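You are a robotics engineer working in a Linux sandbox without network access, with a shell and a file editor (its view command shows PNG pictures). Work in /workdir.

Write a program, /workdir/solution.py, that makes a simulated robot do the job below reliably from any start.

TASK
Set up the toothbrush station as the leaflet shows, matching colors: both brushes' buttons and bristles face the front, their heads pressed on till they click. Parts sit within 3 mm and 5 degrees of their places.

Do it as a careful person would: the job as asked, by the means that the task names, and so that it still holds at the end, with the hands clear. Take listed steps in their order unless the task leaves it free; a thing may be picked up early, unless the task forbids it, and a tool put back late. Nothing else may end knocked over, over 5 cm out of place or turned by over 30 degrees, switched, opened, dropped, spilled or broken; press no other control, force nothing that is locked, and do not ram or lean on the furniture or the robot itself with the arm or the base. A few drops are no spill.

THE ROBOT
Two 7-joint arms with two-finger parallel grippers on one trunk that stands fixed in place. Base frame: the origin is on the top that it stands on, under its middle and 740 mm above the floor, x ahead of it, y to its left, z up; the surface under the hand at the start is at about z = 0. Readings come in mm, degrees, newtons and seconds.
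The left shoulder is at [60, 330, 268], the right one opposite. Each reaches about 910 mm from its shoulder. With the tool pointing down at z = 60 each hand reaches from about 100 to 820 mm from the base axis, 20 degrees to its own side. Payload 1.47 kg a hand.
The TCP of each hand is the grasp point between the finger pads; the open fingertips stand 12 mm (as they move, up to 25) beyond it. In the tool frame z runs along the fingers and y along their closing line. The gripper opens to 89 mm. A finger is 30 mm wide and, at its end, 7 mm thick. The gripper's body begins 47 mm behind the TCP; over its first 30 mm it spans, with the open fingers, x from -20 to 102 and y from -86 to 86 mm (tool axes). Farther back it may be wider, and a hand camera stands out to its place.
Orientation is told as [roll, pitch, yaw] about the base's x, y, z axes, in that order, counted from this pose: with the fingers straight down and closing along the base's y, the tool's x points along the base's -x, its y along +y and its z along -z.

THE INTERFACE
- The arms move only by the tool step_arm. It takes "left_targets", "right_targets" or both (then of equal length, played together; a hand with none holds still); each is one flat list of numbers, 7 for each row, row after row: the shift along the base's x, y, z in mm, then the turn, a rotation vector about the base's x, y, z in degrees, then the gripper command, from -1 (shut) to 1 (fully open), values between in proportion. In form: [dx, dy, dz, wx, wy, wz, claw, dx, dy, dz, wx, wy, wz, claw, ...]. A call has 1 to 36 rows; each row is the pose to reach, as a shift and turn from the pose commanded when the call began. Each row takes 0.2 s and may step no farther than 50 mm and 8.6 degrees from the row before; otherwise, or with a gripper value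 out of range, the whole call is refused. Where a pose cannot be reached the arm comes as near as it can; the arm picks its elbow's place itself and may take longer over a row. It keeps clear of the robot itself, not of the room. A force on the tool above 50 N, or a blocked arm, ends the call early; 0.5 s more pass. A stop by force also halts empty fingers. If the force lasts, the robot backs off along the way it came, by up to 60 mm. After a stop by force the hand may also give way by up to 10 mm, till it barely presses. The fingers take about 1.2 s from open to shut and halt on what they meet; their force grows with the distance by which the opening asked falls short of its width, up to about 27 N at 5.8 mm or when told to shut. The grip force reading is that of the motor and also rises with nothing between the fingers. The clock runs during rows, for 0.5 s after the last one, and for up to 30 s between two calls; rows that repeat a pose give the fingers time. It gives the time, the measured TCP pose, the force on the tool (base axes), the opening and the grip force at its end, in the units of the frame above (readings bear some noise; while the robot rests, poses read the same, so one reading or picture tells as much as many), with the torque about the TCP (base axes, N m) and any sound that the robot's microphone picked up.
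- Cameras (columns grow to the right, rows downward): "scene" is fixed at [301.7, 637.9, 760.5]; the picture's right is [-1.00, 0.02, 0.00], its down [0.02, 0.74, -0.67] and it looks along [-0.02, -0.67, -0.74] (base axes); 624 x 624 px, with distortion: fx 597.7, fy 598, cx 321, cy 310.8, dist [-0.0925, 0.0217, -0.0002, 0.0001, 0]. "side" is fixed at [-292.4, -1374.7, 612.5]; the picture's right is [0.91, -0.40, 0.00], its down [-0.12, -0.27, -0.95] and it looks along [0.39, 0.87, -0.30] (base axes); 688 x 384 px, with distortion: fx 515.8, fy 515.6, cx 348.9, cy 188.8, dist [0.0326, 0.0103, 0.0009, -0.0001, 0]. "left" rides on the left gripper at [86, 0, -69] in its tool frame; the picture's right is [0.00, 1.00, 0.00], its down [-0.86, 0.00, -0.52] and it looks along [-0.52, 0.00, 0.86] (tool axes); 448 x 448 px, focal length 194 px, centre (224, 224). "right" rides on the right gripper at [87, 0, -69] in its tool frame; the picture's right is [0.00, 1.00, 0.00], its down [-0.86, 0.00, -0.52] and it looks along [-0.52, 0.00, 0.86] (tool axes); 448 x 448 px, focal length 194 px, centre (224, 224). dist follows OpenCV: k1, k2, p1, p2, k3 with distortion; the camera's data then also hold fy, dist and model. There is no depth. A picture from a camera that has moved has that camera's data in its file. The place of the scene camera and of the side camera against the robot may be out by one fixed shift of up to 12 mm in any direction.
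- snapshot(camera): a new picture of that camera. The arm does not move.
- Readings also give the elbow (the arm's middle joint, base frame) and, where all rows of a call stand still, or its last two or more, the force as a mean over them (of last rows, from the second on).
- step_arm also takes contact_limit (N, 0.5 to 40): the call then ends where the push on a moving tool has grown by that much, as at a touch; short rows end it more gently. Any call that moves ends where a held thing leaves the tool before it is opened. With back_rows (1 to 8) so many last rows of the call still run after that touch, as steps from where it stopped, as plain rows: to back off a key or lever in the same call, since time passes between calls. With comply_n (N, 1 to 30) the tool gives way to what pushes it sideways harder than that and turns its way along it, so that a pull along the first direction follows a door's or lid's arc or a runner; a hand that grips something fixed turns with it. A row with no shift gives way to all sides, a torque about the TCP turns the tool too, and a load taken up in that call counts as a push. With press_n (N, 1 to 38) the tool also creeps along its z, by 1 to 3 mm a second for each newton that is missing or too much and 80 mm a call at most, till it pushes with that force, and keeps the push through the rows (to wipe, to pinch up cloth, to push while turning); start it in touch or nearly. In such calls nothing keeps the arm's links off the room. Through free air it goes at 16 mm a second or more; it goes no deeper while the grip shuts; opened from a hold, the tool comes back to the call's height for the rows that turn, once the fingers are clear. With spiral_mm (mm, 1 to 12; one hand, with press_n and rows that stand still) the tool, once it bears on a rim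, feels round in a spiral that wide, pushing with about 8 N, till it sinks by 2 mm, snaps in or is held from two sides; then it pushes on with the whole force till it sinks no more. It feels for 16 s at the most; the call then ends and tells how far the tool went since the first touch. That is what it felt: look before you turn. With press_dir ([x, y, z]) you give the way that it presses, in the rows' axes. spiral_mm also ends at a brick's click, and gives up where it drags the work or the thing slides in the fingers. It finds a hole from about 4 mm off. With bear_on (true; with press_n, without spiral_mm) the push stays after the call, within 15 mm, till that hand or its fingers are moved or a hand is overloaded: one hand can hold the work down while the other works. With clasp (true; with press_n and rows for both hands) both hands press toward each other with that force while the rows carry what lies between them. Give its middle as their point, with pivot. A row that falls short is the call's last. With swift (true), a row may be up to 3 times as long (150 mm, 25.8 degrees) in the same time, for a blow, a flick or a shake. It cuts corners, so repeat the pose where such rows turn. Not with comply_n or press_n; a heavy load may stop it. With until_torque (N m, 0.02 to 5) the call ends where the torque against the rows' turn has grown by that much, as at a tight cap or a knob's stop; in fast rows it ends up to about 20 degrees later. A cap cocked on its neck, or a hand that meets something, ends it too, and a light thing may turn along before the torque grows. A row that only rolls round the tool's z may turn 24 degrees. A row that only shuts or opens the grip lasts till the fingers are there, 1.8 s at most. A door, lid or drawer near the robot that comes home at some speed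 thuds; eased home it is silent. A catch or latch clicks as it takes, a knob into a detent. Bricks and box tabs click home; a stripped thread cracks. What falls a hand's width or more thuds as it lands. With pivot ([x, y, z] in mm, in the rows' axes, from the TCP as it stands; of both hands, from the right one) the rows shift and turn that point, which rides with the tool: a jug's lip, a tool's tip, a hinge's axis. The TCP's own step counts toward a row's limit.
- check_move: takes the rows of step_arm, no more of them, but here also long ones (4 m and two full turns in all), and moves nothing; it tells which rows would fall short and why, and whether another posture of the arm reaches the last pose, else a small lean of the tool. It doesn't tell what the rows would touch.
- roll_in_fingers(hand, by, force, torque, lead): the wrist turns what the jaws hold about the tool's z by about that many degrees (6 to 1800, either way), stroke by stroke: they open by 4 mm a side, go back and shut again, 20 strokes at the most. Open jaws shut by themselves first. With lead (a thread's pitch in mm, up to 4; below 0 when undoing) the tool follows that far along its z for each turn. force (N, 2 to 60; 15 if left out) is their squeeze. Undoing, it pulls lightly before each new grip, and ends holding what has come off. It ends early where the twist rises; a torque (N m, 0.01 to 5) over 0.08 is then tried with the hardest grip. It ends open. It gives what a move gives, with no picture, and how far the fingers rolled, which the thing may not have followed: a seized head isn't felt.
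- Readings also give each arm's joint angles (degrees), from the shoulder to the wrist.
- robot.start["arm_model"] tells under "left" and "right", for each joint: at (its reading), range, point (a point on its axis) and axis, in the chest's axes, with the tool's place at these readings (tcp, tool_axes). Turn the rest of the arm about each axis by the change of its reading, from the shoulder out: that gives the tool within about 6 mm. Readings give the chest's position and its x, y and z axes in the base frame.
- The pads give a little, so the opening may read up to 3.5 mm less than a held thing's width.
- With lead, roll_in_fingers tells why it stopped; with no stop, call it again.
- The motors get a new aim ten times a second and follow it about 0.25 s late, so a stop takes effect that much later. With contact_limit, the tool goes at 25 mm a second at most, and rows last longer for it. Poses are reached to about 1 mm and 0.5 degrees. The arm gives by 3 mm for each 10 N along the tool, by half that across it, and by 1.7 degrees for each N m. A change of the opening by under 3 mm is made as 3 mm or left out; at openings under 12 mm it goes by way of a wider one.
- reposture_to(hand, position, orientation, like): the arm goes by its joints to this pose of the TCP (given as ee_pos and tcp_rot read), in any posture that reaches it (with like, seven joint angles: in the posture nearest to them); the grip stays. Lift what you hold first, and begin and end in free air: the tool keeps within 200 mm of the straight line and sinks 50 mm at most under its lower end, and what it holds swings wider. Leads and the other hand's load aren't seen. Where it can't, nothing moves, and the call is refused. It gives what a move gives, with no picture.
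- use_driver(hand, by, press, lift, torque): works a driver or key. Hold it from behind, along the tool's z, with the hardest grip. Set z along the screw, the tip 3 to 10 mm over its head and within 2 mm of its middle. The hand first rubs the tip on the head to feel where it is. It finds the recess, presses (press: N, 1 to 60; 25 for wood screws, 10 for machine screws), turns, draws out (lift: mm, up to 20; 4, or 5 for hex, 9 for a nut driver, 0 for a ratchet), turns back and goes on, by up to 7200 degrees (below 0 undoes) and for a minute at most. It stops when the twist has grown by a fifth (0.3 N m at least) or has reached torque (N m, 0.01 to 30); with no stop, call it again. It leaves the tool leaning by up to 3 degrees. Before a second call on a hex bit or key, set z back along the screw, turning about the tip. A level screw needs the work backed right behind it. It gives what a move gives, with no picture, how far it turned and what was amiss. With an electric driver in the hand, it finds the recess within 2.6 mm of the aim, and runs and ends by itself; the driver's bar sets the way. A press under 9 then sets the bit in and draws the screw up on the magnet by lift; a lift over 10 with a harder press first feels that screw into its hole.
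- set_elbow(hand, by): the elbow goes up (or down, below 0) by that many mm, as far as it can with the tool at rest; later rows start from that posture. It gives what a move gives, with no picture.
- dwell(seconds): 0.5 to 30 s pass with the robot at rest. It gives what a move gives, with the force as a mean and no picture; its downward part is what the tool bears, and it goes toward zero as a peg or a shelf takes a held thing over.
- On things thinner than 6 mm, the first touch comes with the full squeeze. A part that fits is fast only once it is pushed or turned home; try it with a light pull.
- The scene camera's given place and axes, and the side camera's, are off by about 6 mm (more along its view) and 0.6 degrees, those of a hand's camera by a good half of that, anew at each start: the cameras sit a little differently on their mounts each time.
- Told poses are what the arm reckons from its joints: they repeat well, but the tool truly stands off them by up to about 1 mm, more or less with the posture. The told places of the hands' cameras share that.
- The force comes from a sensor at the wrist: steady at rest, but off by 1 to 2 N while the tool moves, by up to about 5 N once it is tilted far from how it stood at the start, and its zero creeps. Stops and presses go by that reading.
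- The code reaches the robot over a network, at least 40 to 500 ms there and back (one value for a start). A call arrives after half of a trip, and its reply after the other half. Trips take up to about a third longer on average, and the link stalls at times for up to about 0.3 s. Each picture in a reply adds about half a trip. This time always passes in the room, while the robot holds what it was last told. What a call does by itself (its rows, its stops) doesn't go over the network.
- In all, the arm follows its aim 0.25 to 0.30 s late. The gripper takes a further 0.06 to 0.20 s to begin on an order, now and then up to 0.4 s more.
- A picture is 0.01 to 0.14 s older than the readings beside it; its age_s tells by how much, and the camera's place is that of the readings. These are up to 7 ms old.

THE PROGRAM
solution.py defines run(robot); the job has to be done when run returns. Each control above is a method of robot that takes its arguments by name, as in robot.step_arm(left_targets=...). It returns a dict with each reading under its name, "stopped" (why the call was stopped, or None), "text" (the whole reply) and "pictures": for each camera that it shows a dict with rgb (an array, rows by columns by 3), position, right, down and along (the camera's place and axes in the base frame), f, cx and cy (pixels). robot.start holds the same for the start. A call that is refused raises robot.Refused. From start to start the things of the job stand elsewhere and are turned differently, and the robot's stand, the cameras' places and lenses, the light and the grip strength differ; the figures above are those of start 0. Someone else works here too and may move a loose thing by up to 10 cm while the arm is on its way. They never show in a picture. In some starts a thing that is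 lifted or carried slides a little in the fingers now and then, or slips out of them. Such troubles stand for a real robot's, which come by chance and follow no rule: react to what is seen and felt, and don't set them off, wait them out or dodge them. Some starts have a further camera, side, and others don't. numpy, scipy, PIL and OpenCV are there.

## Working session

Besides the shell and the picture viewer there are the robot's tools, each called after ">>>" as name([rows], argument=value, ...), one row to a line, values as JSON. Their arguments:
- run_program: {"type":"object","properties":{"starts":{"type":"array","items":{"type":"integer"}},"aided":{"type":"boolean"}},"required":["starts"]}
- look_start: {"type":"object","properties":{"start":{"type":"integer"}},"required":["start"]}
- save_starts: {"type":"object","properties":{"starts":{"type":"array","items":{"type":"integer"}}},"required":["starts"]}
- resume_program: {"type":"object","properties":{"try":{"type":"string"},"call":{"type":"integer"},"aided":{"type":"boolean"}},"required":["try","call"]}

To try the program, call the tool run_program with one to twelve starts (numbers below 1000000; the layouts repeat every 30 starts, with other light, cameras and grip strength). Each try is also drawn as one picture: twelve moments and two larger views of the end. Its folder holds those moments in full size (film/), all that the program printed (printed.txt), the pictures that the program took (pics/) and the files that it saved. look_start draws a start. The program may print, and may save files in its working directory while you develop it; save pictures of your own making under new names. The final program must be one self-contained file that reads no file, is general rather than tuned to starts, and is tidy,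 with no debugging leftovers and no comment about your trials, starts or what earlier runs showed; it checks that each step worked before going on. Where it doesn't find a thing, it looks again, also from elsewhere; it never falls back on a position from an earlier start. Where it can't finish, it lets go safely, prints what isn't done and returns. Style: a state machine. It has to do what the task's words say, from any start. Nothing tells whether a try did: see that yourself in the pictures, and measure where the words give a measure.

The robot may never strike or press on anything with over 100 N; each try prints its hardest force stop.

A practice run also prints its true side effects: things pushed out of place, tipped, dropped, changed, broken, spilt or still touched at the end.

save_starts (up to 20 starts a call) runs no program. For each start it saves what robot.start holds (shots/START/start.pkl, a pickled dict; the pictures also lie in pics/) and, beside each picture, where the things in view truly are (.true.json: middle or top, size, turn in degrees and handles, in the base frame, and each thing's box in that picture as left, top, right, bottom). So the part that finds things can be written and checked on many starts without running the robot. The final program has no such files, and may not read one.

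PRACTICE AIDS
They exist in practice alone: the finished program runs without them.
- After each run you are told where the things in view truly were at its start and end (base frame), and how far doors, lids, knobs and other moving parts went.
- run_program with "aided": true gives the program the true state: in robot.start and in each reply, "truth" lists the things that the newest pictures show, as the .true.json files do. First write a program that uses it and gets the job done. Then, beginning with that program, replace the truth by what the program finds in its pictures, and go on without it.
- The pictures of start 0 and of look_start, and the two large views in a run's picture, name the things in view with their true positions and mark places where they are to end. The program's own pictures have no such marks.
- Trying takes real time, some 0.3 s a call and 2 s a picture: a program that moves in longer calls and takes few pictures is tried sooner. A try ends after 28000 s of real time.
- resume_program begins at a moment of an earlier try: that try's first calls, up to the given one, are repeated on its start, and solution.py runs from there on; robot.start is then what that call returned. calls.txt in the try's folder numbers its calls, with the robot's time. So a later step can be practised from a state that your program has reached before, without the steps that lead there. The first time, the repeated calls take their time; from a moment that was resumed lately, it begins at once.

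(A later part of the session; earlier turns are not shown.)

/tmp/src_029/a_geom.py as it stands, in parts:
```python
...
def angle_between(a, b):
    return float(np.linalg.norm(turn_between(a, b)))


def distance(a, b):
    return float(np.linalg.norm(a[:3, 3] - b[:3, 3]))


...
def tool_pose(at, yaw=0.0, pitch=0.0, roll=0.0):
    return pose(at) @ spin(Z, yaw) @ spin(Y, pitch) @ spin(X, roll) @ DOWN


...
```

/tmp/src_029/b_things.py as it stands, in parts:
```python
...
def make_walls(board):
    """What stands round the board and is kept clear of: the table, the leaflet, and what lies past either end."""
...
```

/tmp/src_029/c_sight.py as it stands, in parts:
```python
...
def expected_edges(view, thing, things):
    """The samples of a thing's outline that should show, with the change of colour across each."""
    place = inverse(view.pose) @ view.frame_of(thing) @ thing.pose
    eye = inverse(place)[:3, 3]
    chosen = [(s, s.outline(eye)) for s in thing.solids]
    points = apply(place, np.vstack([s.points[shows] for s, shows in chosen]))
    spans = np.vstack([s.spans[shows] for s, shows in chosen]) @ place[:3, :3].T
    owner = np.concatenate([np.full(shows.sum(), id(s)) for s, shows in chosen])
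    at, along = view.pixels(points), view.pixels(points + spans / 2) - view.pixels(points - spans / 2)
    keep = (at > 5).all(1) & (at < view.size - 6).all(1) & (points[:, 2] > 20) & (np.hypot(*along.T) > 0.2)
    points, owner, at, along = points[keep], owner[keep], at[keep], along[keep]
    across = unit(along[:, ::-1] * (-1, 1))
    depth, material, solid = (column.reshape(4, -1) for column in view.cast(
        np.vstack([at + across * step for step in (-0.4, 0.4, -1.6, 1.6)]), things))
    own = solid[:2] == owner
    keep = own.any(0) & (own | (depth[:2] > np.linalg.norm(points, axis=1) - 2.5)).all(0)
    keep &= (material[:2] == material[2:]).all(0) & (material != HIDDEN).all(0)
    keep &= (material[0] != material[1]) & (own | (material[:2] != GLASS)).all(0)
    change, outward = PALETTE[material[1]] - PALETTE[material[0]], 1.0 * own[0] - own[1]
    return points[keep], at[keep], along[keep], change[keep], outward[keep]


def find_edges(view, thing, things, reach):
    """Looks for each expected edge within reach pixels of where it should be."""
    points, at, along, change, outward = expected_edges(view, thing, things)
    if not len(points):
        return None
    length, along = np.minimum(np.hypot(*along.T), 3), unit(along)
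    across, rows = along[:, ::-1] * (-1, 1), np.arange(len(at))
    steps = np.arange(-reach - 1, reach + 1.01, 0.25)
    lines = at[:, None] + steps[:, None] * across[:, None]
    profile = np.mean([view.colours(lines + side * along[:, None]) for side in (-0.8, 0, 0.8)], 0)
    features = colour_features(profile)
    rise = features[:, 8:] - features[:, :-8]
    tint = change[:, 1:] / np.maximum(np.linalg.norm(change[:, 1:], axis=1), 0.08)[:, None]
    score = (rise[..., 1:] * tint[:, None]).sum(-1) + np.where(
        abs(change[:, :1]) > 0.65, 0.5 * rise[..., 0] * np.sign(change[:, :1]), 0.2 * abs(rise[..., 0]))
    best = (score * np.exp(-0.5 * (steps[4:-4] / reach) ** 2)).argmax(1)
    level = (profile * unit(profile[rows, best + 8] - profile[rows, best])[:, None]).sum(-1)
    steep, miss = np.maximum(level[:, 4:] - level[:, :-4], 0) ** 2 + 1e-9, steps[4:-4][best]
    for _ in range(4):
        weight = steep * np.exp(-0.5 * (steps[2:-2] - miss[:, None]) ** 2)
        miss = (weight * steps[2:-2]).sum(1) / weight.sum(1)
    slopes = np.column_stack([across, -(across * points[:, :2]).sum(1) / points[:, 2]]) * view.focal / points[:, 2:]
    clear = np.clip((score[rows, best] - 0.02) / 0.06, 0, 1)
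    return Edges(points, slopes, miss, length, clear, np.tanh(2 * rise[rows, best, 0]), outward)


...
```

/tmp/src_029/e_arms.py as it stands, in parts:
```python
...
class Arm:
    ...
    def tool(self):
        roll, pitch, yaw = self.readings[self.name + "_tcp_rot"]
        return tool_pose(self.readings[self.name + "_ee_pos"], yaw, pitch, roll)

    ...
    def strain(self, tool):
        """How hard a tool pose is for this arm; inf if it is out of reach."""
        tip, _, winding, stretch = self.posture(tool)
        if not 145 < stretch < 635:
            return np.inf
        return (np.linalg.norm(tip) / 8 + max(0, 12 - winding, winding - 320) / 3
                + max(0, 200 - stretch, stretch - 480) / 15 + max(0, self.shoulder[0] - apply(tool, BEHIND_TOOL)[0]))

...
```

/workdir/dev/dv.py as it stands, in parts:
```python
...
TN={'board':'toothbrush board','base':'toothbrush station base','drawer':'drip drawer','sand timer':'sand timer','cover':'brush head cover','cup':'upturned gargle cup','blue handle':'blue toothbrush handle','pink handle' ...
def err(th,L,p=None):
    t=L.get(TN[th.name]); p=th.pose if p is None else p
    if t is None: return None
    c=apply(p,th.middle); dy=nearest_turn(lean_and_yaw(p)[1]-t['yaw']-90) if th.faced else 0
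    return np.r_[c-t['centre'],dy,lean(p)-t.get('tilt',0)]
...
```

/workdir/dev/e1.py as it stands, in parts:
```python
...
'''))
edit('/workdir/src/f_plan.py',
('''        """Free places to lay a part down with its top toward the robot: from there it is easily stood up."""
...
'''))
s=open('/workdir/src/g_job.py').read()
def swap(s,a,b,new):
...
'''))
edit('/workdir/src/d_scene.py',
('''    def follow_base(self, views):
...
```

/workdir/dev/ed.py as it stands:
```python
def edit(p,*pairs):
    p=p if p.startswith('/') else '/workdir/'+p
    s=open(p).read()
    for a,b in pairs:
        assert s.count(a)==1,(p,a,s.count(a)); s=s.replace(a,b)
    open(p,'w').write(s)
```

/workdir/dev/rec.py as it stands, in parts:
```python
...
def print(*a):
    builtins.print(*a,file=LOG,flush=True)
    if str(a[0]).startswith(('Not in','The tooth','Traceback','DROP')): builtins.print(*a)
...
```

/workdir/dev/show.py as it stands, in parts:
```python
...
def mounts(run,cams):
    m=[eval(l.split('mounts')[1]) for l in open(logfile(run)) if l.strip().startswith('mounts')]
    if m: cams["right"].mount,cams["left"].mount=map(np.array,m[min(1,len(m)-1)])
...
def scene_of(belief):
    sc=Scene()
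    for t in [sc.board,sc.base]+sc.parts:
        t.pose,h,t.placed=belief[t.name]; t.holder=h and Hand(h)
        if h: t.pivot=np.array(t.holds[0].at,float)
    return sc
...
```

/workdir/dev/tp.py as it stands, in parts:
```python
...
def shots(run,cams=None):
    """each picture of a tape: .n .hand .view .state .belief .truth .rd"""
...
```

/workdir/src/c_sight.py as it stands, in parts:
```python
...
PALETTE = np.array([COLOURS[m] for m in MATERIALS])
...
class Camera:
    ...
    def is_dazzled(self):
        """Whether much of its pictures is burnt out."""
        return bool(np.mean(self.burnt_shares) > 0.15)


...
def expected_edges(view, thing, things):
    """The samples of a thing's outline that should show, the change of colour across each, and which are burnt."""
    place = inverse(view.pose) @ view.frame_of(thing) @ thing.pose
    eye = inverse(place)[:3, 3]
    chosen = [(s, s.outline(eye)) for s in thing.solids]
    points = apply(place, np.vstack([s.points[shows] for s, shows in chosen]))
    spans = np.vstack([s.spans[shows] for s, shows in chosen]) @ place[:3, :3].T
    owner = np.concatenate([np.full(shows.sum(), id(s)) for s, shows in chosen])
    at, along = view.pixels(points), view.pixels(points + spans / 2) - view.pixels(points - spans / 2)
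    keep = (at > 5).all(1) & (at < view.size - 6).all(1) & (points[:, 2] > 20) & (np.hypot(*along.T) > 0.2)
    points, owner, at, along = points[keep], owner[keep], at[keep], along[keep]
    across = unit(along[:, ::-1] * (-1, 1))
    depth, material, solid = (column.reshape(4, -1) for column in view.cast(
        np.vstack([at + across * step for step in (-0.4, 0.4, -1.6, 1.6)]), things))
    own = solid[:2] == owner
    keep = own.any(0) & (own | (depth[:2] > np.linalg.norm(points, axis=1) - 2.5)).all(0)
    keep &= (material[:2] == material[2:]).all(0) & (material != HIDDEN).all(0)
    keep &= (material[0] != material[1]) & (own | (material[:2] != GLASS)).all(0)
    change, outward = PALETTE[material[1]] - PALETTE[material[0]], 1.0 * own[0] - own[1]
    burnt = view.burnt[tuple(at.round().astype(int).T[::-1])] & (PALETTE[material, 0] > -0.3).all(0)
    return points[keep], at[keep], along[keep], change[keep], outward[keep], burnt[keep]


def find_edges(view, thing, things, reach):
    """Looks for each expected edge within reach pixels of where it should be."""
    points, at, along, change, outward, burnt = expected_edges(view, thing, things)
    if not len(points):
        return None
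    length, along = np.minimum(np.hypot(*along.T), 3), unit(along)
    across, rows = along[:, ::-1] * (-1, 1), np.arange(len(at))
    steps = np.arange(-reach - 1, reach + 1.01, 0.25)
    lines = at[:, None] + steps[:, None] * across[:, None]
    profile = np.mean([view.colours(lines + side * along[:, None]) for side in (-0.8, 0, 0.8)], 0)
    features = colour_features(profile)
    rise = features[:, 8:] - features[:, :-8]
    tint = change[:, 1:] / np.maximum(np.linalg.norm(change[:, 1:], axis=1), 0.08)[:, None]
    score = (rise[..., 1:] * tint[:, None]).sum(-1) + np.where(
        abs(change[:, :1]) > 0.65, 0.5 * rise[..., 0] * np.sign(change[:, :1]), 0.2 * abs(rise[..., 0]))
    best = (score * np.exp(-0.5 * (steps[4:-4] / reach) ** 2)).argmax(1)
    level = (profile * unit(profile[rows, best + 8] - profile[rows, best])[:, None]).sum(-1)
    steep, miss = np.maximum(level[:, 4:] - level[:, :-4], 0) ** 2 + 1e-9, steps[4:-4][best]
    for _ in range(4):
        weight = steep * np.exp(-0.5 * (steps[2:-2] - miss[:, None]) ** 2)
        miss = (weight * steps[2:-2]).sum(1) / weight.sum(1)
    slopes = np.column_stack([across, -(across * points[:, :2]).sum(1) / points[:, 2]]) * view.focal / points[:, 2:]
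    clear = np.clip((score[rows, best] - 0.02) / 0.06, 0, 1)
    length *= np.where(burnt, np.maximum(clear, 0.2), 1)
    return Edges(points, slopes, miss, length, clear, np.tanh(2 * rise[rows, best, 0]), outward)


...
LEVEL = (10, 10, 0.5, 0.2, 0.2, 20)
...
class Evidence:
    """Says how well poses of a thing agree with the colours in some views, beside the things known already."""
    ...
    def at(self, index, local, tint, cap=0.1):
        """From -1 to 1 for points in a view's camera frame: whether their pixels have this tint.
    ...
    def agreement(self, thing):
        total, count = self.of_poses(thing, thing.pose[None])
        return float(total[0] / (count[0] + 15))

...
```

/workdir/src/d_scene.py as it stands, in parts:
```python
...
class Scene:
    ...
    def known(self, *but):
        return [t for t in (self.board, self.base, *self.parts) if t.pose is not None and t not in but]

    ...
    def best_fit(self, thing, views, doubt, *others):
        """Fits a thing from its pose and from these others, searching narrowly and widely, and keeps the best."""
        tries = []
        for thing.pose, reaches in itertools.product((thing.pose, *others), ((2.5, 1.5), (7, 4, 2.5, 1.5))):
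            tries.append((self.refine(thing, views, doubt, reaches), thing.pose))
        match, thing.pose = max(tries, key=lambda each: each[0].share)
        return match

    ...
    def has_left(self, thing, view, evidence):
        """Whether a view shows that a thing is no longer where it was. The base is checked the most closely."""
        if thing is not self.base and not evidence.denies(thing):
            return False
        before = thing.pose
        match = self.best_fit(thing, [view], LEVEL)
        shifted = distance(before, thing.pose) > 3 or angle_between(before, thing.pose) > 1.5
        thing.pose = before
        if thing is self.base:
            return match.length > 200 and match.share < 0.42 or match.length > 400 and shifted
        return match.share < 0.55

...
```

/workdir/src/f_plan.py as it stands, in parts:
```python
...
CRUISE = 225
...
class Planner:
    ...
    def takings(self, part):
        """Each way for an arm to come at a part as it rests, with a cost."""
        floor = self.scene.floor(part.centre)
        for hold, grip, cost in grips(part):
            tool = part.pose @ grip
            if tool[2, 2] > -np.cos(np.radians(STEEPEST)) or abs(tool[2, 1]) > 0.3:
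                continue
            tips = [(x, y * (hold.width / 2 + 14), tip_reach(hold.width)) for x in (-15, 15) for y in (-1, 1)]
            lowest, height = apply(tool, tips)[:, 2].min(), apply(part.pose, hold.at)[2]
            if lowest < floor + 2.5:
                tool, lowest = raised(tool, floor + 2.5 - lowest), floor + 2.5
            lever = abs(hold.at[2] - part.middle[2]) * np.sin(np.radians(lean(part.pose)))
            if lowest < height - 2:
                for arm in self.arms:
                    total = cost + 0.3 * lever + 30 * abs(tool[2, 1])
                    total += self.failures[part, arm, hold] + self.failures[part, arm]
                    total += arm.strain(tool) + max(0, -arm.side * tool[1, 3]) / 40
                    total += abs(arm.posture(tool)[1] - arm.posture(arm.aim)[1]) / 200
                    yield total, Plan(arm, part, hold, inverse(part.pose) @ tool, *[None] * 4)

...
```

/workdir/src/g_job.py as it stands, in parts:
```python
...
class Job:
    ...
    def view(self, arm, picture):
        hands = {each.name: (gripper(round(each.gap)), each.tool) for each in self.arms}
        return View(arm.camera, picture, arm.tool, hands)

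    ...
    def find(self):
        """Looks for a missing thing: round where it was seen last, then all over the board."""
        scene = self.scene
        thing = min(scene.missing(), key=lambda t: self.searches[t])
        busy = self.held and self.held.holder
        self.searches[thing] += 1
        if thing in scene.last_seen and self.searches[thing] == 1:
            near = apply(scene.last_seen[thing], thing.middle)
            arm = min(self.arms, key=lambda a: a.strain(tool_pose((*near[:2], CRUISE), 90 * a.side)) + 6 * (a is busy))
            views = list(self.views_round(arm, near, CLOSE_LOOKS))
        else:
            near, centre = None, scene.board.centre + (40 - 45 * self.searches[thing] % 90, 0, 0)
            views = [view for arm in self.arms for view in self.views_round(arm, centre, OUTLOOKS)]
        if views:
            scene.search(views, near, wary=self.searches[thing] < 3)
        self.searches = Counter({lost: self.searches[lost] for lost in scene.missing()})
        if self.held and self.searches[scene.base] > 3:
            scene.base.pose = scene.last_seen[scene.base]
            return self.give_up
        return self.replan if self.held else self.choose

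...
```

View /tmp/m.png

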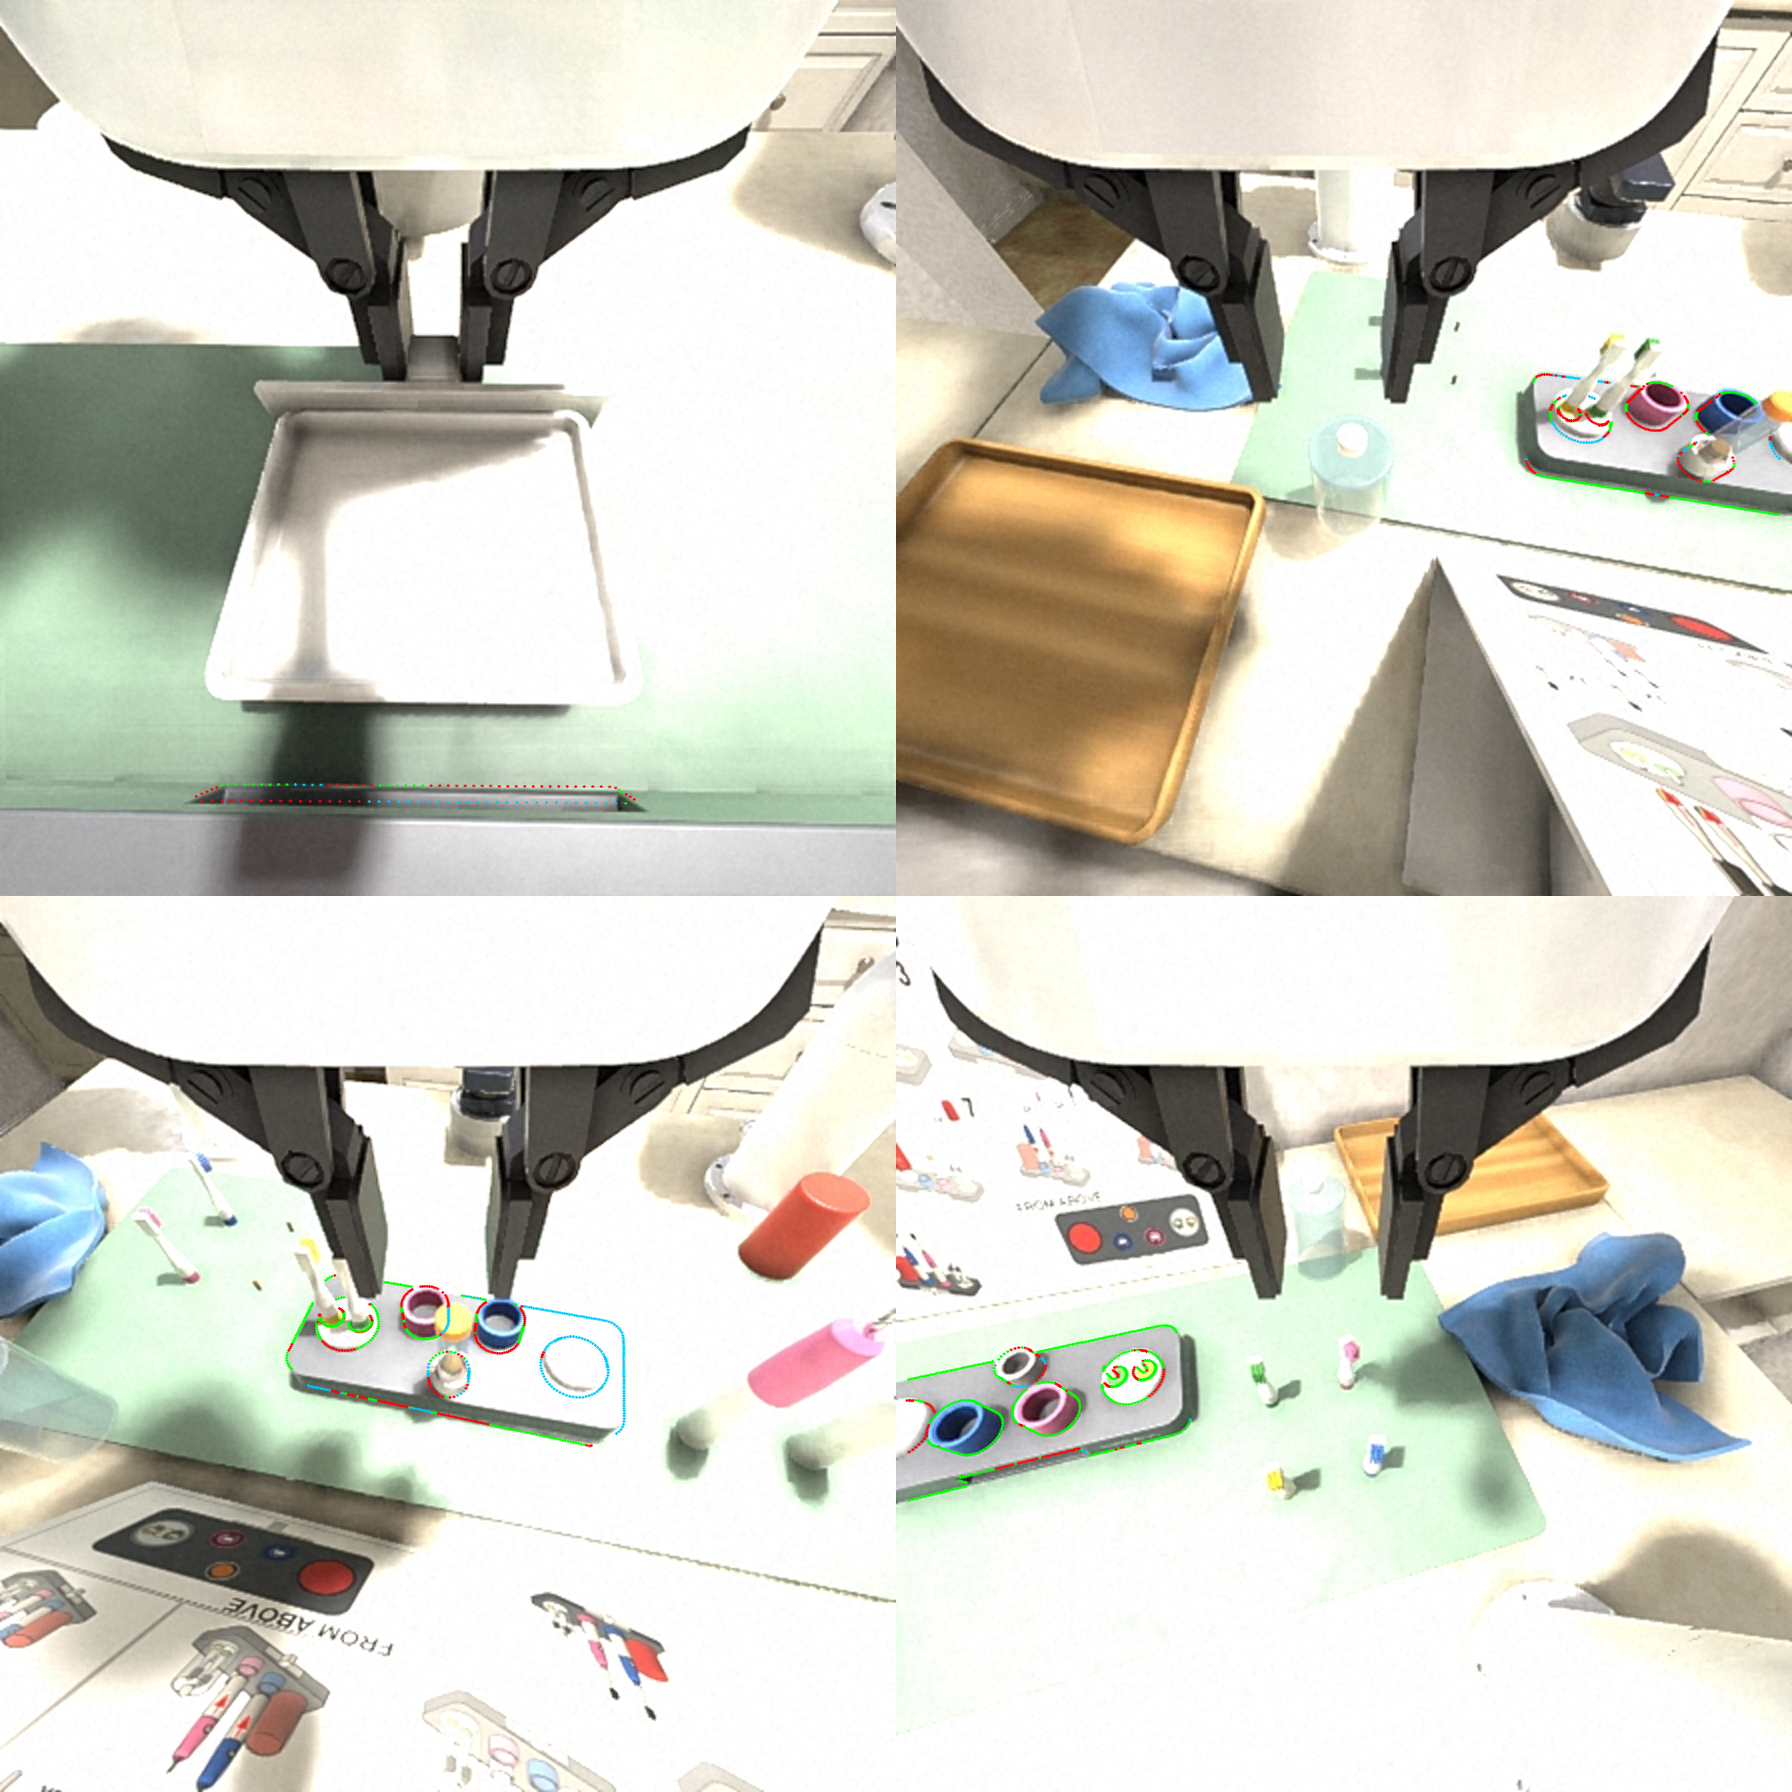

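```bash
cd /workdir/dev; export OMP_NUM_THREADS=1; cat > p.py <<'EOF'
from ed import edit
edit('src/c_sight.py',
('''    """The samples of a thing's outline that should show, the change of colour across each, and which are burnt."""
''','''    """The samples of a thing's outline that should show, with the change of colour across each."""
'''),
('''    burnt = view.burnt[tuple(at.round().astype(int).T[::-1])] & (PALETTE[material, 0] > -0.3).all(0)
    return points[keep], at[keep], along[keep], change[keep], outward[keep], burnt[keep]
''','''    return points[keep], at[keep], along[keep], change[keep], outward[keep]
'''),
('''    points, at, along, change, outward, burnt = expected_edges(view, thing, things)
''','''    points, at, along, change, outward = expected_edges(view, thing, things)
'''),
('''    length *= np.where(burnt, np.maximum(clear, 0.2), 1)
''','''    length *= np.where(view.burnt[tuple(at.round().astype(int).T[::-1])], np.maximum(clear, 0.2), 1)
'''))
edit('src/d_scene.py',
('''            return match.length > 200 and match.share < 0.42 or match.length > 400 and shifted
''','''            least = 0.25 if view.camera.is_dazzled else 0.42
            return match.length > 200 and match.share < least or match.length > 400 and shifted
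'''))
edit('src/f_plan.py',
('''                    total += self.failures[part, arm, hold] + self.failures[part, arm]
''','''                    total += self.failures[part, arm, hold] + self.failures[part, arm] + 12 * arm.camera.is_dazzled
'''))
edit('src/g_job.py',
('''            arm = min(self.arms, key=lambda a: a.strain(tool_pose((*near[:2], CRUISE), 90 * a.side)) + 6 * (a is busy))
''','''            arm = min(self.arms, key=lambda each: each.strain(tool_pose((*near[:2], CRUISE), 90 * each.side))
                      + 6 * (each is busy) + 12 * each.camera.is_dazzled)
'''))
EOF
python p.py; cat > t.py <<'EOF'
from rp import *
run='029_start165'
S,cams=shots(run); mounts(run,cams)
for s in S:
    if s.hand!='right' or not s.belief or s.state=='survey' or s.n<40: continue
    sc=scene_of(s.belief); sc.walls=make_walls(sc.board)
    ref=scene_of(next(x for x in S if x.n==(42 if s.n<166 else 253)).belief)
    for t,r in zip([sc.base]+sc.parts,[ref.base]+ref.parts):
        if t.pose is None and np.linalg.norm(r.centre-s.truth[TN[t.name]]['centre'])<4: t.pose=r.pose
    ev=Evidence([s.view],sc.known()); out=[]
    for t in sc.known(sc.board):
        if t.holder or np.linalg.norm(t.centre-s.truth[TN[t.name]]['centre'])>4: continue
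        if sc.has_left(t,s.view,ev): p=t.pose; m=sc.best_fit(t,[s.view],LEVEL); t.pose=p; out.append(f'LEFT {t.name} {m.share:.2f}/{m.length:.0f}')
        if s.state in('approach','verify') and np.linalg.norm((t.centre-s.view.tool[:3,3])[:2])<90 and t is not sc.base and t.name in('drawer','cover'):
            p=t.pose; m=sc.best_fit(t,[s.view],LEVEL); out.append(f'{t.name} {m.share:.2f}/{m.length:.0f} agr {Evidence([s.view],sc.known(t)).agreement(t):.2f} err {err(t,s.truth)}'); t.pose=p
    if out: print(s.n,s.state,out)
EOF
python t.py 2>&1 | sed 's/np.float64//g'; sed -n 150,260p mock.py; cat mc.py
```

```text
42 approach ['drawer 0.58/607 agr 0.48 err [ 1.2 -0.9 -1.2 -0.5  0.7]']
57 approach ['drawer 0.63/650 agr 0.48 err [ 1.1 -0.8 -0.5 -0.4  0. ]']
59 approach ['drawer 0.68/796 agr 0.51 err [ 1.2 -0.9 -0.6 -0.5  0. ]']
75 find ['LEFT base 0.73/769']
108 approach ['drawer 0.60/675 agr 0.49 err [ 1.2 -0.9 -0.8 -0.5  0.5]']
110 approach ['drawer 0.69/904 agr 0.51 err [ 1.  -1.  -1.2 -0.6  0.4]']
185 approach ['drawer 0.82/597 agr 0.06 err [-1.2  0.3 -1.5 -0.3  0.4]']
187 approach ['drawer 0.79/550 agr 0.50 err [-1.1  0.4 -1.5 -0.1  0.5]']
196 verify ['drawer 0.81/672 agr 0.67 err [-1.  -1.3  0.1  0.6  0.3]']
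250 verify ['drawer 0.77/105 agr 0.14 err [-0.9  0.4 -0.3 -0.4  0.2]']
253 approach ['cover 0.37/161 agr -0.06 err [-1.3 -0.9 -1.5  0.   0.3]']
265 find ['LEFT base 0.40/477']
323 find ['LEFT base 0.51/580']
        W=s.W; tool=s.at[h]
        if s.held[h]:
            part,rel=s.held[h]
            if np.linalg.norm(tool[:3,3]-s.grab)>s.fate['at']:
                if s.fate.pop('slide',0):
                    d=inverse(tool)[:3,:3]@(-Z*s.rng.uniform(2,6)); d[1]=0; d[0]+=s.rng.normal(0,1.5); a=s.rng.normal(0,3)
                    s.held[h][1]=pose(s.grabpt+d,Y*a)@pose(-s.grabpt)@rel; s.note('slide',part.name,d,round(a,1))
                if s.fate.pop('drop',0):
                    s.held[h]=None; s.gap[h]=0; s.drop(part,25); s.note('slip',part.name,part.centre); return True
        elif 'm' in s.flags and s.pics>=8:
            part=next((p for p in W.parts if not p.placed),None)
            if part and part not in s.moved and np.linalg.norm(part.centre-tool[:3,3])<s.rng.uniform(130,220):
                s.moved.add(part)
                if s.rng.random()<.4:
                    th=W.base if 'b' in s.flags and s.rng.random()<.4 else part; p0=th.pose
                    for k in range(60):
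                        a=s.rng.uniform(0,6.3); th.pose=pose(s.rng.uniform(20,100)*np.array([np.cos(a),np.sin(a),0]))@p0@spin(Z,s.rng.normal(0,25 if th is part else 4))
                        if th is W.base:
                            if Shape(0,th,SAME,hand=False).clearance([th.pose],s.P.cloud([p for p in W.parts if not p.placed]))>15 and abs(th.centre[0]-W.board.centre[0]-20)<40: W.carry_along(p0); s.note('moved base',th.centre); break
                        elif lean(p0)<1 and s.free(part,12): s.note('moved',part.name,part.centre); break
                    else: th.pose=p0
    def step_arm(s,contact_limit=None,**kw):
        t0=time.process_time(); r=s._step(contact_limit,kw); s.spent+=time.process_time()-t0; return r
    def _step(s,limit,kw):
        h,a,rows=s.rows(kw); s.ncalls+=1; s.heard=None; stop=None; s.t+=.8
        d=np.diff(np.vstack([np.zeros(6),a[:,:6]]),axis=0)
        if np.linalg.norm(d[:,:3],axis=1).max()>50 or max(angle_between(p,q) for p,q in zip([s.cmd[h]]+rows,rows))>8.6 or abs(a[:,6]).max()>1: s.note('REFUSED step'); raise Refused()
        want=(a[0,6]+1)*44.4
        if abs(want-s.gap[h])>1 and not(s.held[h] and want<s.gap[h]): s.fingers(h,want); s.t+=.5
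        noise=pose(s.rng.normal(0,.33,3)) if abs(d).max()>.01 else s.at[h]@inverse(s.cmd[h])
        for row in rows:
            p0=s.cmd[h]; dist=distance(p0,row); s.t+=max(.2,dist/25 if limit else 0)
            if not s.ok(h,row): s.note('FELL SHORT',row[:3,3]); break
            w0,w1=s.arm[h].posture(p0)[2],s.arm[h].posture(row)[2]
            if abs(w0-w1)>180: s.note('WINDING',round(w0),round(w1))
            n=int(max(dist,2*angle_between(p0,row))/(.7 if limit else 12))+1
            for i in range(n):
                p=blend(p0,row,(i+1)/n); c=s.contact(h,noise@p,limit) if dist>.01 else None
                q=c and limit and not s.held[h] and s.gap[h]<1 and abs((row-p0)[2,3])<.3 and next((q for q in s.W.parts if c=='hand hits '+q.name and lean(q.pose)>20),None)
                if q: q.pose=pose((p-s.cmd[h])[:3,3])@q.pose; c=None; s.note('pushed',q.name)
                if c and limit and not s.contact(h,s.at[h],limit): stop=c; break
                if c and not limit and c not in('seat','friction'): s.note('COLLISION',c)
                s.cmd[h]=p; s.at[h]=noise@p
                if s.held[h]:
                    q=s.held[h][0]; q.pose=s.at[h]@s.held[h][1]
                    if q.sand is not None and lean(q.pose)>140: q.pose=q.reversed; s.held[h][1]=inverse(s.at[h])@q.pose
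            if stop:
                if stop not in('seat','friction','floor'): s.note('touch',stop)
                break
            if s.disturb(h): stop='the held thing left'; break
        k=dict(stopped=stop)
        if s.heard: k['heard']=s.heard
        return s.readings(**k)
    def verdict(s):
        W=s.W; bad=[]
        for p in W.parts:
            o=W.offset(p,p.pose)
            if max(abs(o.short),o.beside)>3 or max(o.lean,o.spun)>5 or p.clicks and not p.clicked: bad.append((p.name,np.array(o)))
        return bad
def trace(job,mock=None,verbose=True):
    def wrap(name):
        f=getattr(job,name)
        def g():
            t0=time.process_time(); sp=mock.spent
            try: return f()
            finally:
                p=job.plan; dt=time.process_time()-t0-(mock.spent-sp); x=''
                if name=='choose' and p:
                    t=p.part.pose@p.grip if p.part.pose is not None else SAME; e=p.goal.pose@spin(Z,p.spin)@p.grip
                    x=f'{p.part.name} {p.arm.name} hold z{p.hold.at[2]} pick {np.r_[p.arm.posture(t)[0][:2],p.arm.posture(t)[1:]]} place {np.r_[p.arm.posture(e)[0][:2],p.arm.posture(e)[1:]]} open {p.opening} rel {p.release} {"SEAT" if p.goal.length else "ASIDE"}'
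                if name in('survey','find'):
                    x=' '.join(f'{a.name}:{"--" if a.pose is None else np.round(np.linalg.norm(a.centre-b.centre),1)}' for a,b in zip([job.scene.base]+job.scene.parts,[mock.W.base]+mock.W.parts))
                if name in('approach','align','verify','find','study') and p and p.part.pose is not None:
                    w=next(q for q in mock.W.parts if q.name==p.part.name); d=inverse(w.pose)@(p.part.holder.tool if p.part.holder else SAME)@p.part.pose; x+=f' | {p.part.name} err {apply(d,w.middle)-w.middle} lean {lean(d):.1f} spin {lean_and_yaw(d)[1]:.1f}'
                if verbose: print(f'{mock.t:5.0f} {name:9s} {dt:4.1f}s',x)
        g.__name__=name; return g
    for n in 'find_station survey find choose study nudge approach grasp carry align replan put_down insert back_off press release verify lose recover give_up inspect finish'.split(): setattr(job,n,wrap(n))
if __name__=='__main__':
    starts=eval(sys.argv[1]); one=isinstance(starts,int); flags=sys.argv[2] if len(sys.argv)>2 else ''; seed=int(sys.argv[3]) if len(sys.argv)>3 else 0
    for st in [starts] if one else starts:
        t0=time.process_time(); m=Mock(st,flags,seed,one); job=Job(m); trace(job,m,one)
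        try: job.run()
        except Exception:
            import traceback; traceback.print_exc()
        print('START',st,flags,seed,'BAD' if m.verdict() else 'ok',m.verdict(),'sim %.0f pics %d calls %d cpu %.0f'%(m.t,m.pics,m.ncalls,time.process_time()-t0-m.spent),'' if one else m.log,flush=True)
"""python mc.py seed0 seed1 [v]: one part lies somewhere along its way; does the job get it into its seat?"""
from mock import *
class Done(Exception): pass
for seed in range(int(sys.argv[1]),int(sys.argv[2])):
    v=len(sys.argv)>3; rng=np.random.default_rng(seed); st=int(rng.integers(30)); k=int(rng.integers(1,10)); t0=time.process_time()
    m=Mock(st,'',seed,v); W=m.W
    for p in W.parts[:k]: p.pose=W.seat_pose(p); p.placed=True; p.clicked=p.clicks
    part=W.parts[k]; part.pose=pose((W.seat_pose(part)-part.pose)[:3,3]*rng.random())@part.pose
    free=m.free; m.free=lambda p,room=1: free(p,room); m.drop(part,35); c0=part.centre; d0=part.pose[:3,2]
    job=Job(m); sc=job.scene
    for a,b in zip([sc.board,sc.base]+sc.parts,[W.board,W.base]+W.parts): a.pose=b.pose.copy(); a.placed=b.placed; a.clicked=b.clicked; a.mark_seen=True
    for a in job.arms: q=m.mount[a.name]; a.camera.mount=np.r_[q[:3,3],turn_between(SAME,q)]
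    sc.walls=make_walls(sc.board); sc.pegs=[p.pose[:3,3] for p in sc.parts if 'head' in p.name and not p.placed and p is not sc.parts[k]]; job.surveyed=True
    sc.forget(sc.parts[k]); trace(job,m,v); steps=[]; ns=job.planner.next_step
    def next_step(p):
        if all(q.placed for q in sc.parts[:k+1]) or len(steps)>9: raise Done
        pl=ns(p); steps.append('-' if not pl else ('' if pl.part is p else pl.part.name[:6]+':')+('nudge' if pl.hold is SHUT else 'seat' if pl.goal.length else 'lay' if lean(pl.goal.pose)>45 else 'up')); return pl
    if 'loc' in sys.argv:
        se=sc.settle; ev=[None]; gs=sc.guesses
        def guesses(th,e,a): ev[0]=e; return gs(th,e,a)
        def settle(th,vs,fl):
            p0=th.pose; r=se(th,vs,fl); w=next(q for q in W.parts if q.name==th.name); print('   guess off %.0f ang %.0f -> off %.1f ang %.0f lean %.0f share %.2f len %.0f agree %.2f possible %s'%(np.linalg.norm(apply(p0,th.middle)-w.centre),angle_between(p0,w.pose),np.linalg.norm(th.centre-w.centre),angle_between(th.pose,w.pose),lean(th.pose),r.share,r.length,ev[0].agreement(th),sc.is_possible(th))); return r
        sc.settle,sc.guesses=settle,guesses
    if 'nud' in sys.argv:
        def nudge(p,f=job.planner.nudge):
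            cl=job.planner.cloud(sc.known(p)); print('  low',apply(p.pose,p.cloud())[:,2].min(),'c0',Shape(0,p,SAME,hand=False).clearance([p.pose],cl,enough=-25),[(h,round(np.linalg.norm(s))) for h,s in job.planner.slides(p,cl)]); return f(p)
        job.planner.nudge=nudge
    job.planner.next_step=next_step; job.find_station=job.choose
    import io,contextlib
    try:
        with contextlib.redirect_stdout(sys.stdout if v else io.StringIO()): job.run()
    except Done: pass
    except Exception:
        import traceback; traceback.print_exc()
    bad=[(n,o) for n,o in m.verdict() if n in [p.name for p in W.parts[:k+1]]]
    print(seed,st,part.name,'BAD %s'%bad if bad else 'ok',np.round(apply(inverse(W.base.pose),c0)[:2]),d0[:2],steps,[l for l in m.log if 'down' not in l],'sim %.0f cpu %.0f'%(m.t,time.process_time()-t0),flush=True)
```

```bash
cd /workdir/dev; export OMP_NUM_THREADS=1; cat > p.py <<'EOF'
from ed import edit
edit('src/c_sight.py',
('''        return bool(np.mean(self.burnt_shares) > 0.15)
''','''        return bool(sum(self.burnt_shares) > 0.15 * len(self.burnt_shares))
'''))
edit('src/d_scene.py',
('''        before = thing.pose
        match = self.best_fit(thing, [view], LEVEL)
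        shifted = distance(before, thing.pose) > 3 or angle_between(before, thing.pose) > 1.5
''','''        before, leeway = thing.pose, 2 if view.camera.is_dazzled else 1
        match = self.best_fit(thing, [view], LEVEL)
        shifted = distance(before, thing.pose) > 3 * leeway or angle_between(before, thing.pose) > 1.5 * leeway
'''),
('''            least = 0.25 if view.camera.is_dazzled else 0.42
            return match.length > 200 and match.share < least or match.length > 400 and shifted
''','''            return match.length > 200 and match.share < 0.42 / leeway or match.length > 400 and shifted
'''))
EOF
python p.py; (python t.py 2>&1 | grep LEFT; python mock.py "[17,26,27]" ) > /tmp/a.txt 2>&1 & python mock.py "[15,3]" msdb 1; wait; cat /tmp/a.txt; python build.py
```

```text
Not in place: blue head, pink head
START 15 msdb 1 BAD [('blue head', array([-166.1,  396.8,   90. ,   75.5])), ('pink head', array([-172.6,  258.5,    0. ,   31.1]))] sim 608 pics 91 calls 206 cpu 43 ['set down drawer', 'slide drawer [0.6 0.  5.4] 1.9', 'slip drawer [225.3  16.8  17.2]', 'set down drawer', 'slide sand timer [-0.2  0.   5.8] 0.9', 'touch rim sand timer 1.4', 'moved cover [ 443.7 -209.7   63.6]', 'moved base [288.5  33.4  33.6]', 'slide blue head [-1.1  0.   3. ] 1.0', 'slip blue head [ 240.9 -250.5   15.1]', 'set down blue head', 'slide blue head [-0.6  0.   2.2] 1.9', 'FELL SHORT [ 193.3 -316.9  314.9]', 'FELL SHORT [ 193.3 -316.9  314.3]', 'FELL SHORT [ 193.3 -316.9  313.2]', 'set down blue head', 'slip blue head [ 204.8 -334.3   15.1]', 'FELL SHORT [ 192.6 -316.4  327.7]']
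The toothbrush station is set up.
START 3 msdb 1 ok [] sim 444 pics 71 calls 135 cpu 33 ['slide drawer [-0.4  0.   5. ] -5.5', 'set down drawer', 'moved base [415.7  39.6  33.6]', 'slide green head [-1.   0.   5.4] 1.4', 'moved cup [235.3 316.3  48.6]', 'slide cup [-0.4  0.   5.1] 4.4', 'slide pink handle [-0.5  0.   4.3] -3.4', 'slide blue head [-1.6  0.   5.7] -0.2', 'touch rim blue head 2.3', 'moved pink head [ 317.  -242.9   47.4]']
The toothbrush station is set up.
START 17  0 ok [] sim 340 pics 52 calls 109 cpu 24 ['set down drawer']
The toothbrush station is set up.
START 26  0 ok [] sim 332 pics 52 calls 108 cpu 23 ['set down drawer']
The toothbrush station is set up.
START 27  0 ok [] sim 339 pics 52 calls 109 cpu 26 ['set down drawer']
2182 lines
```

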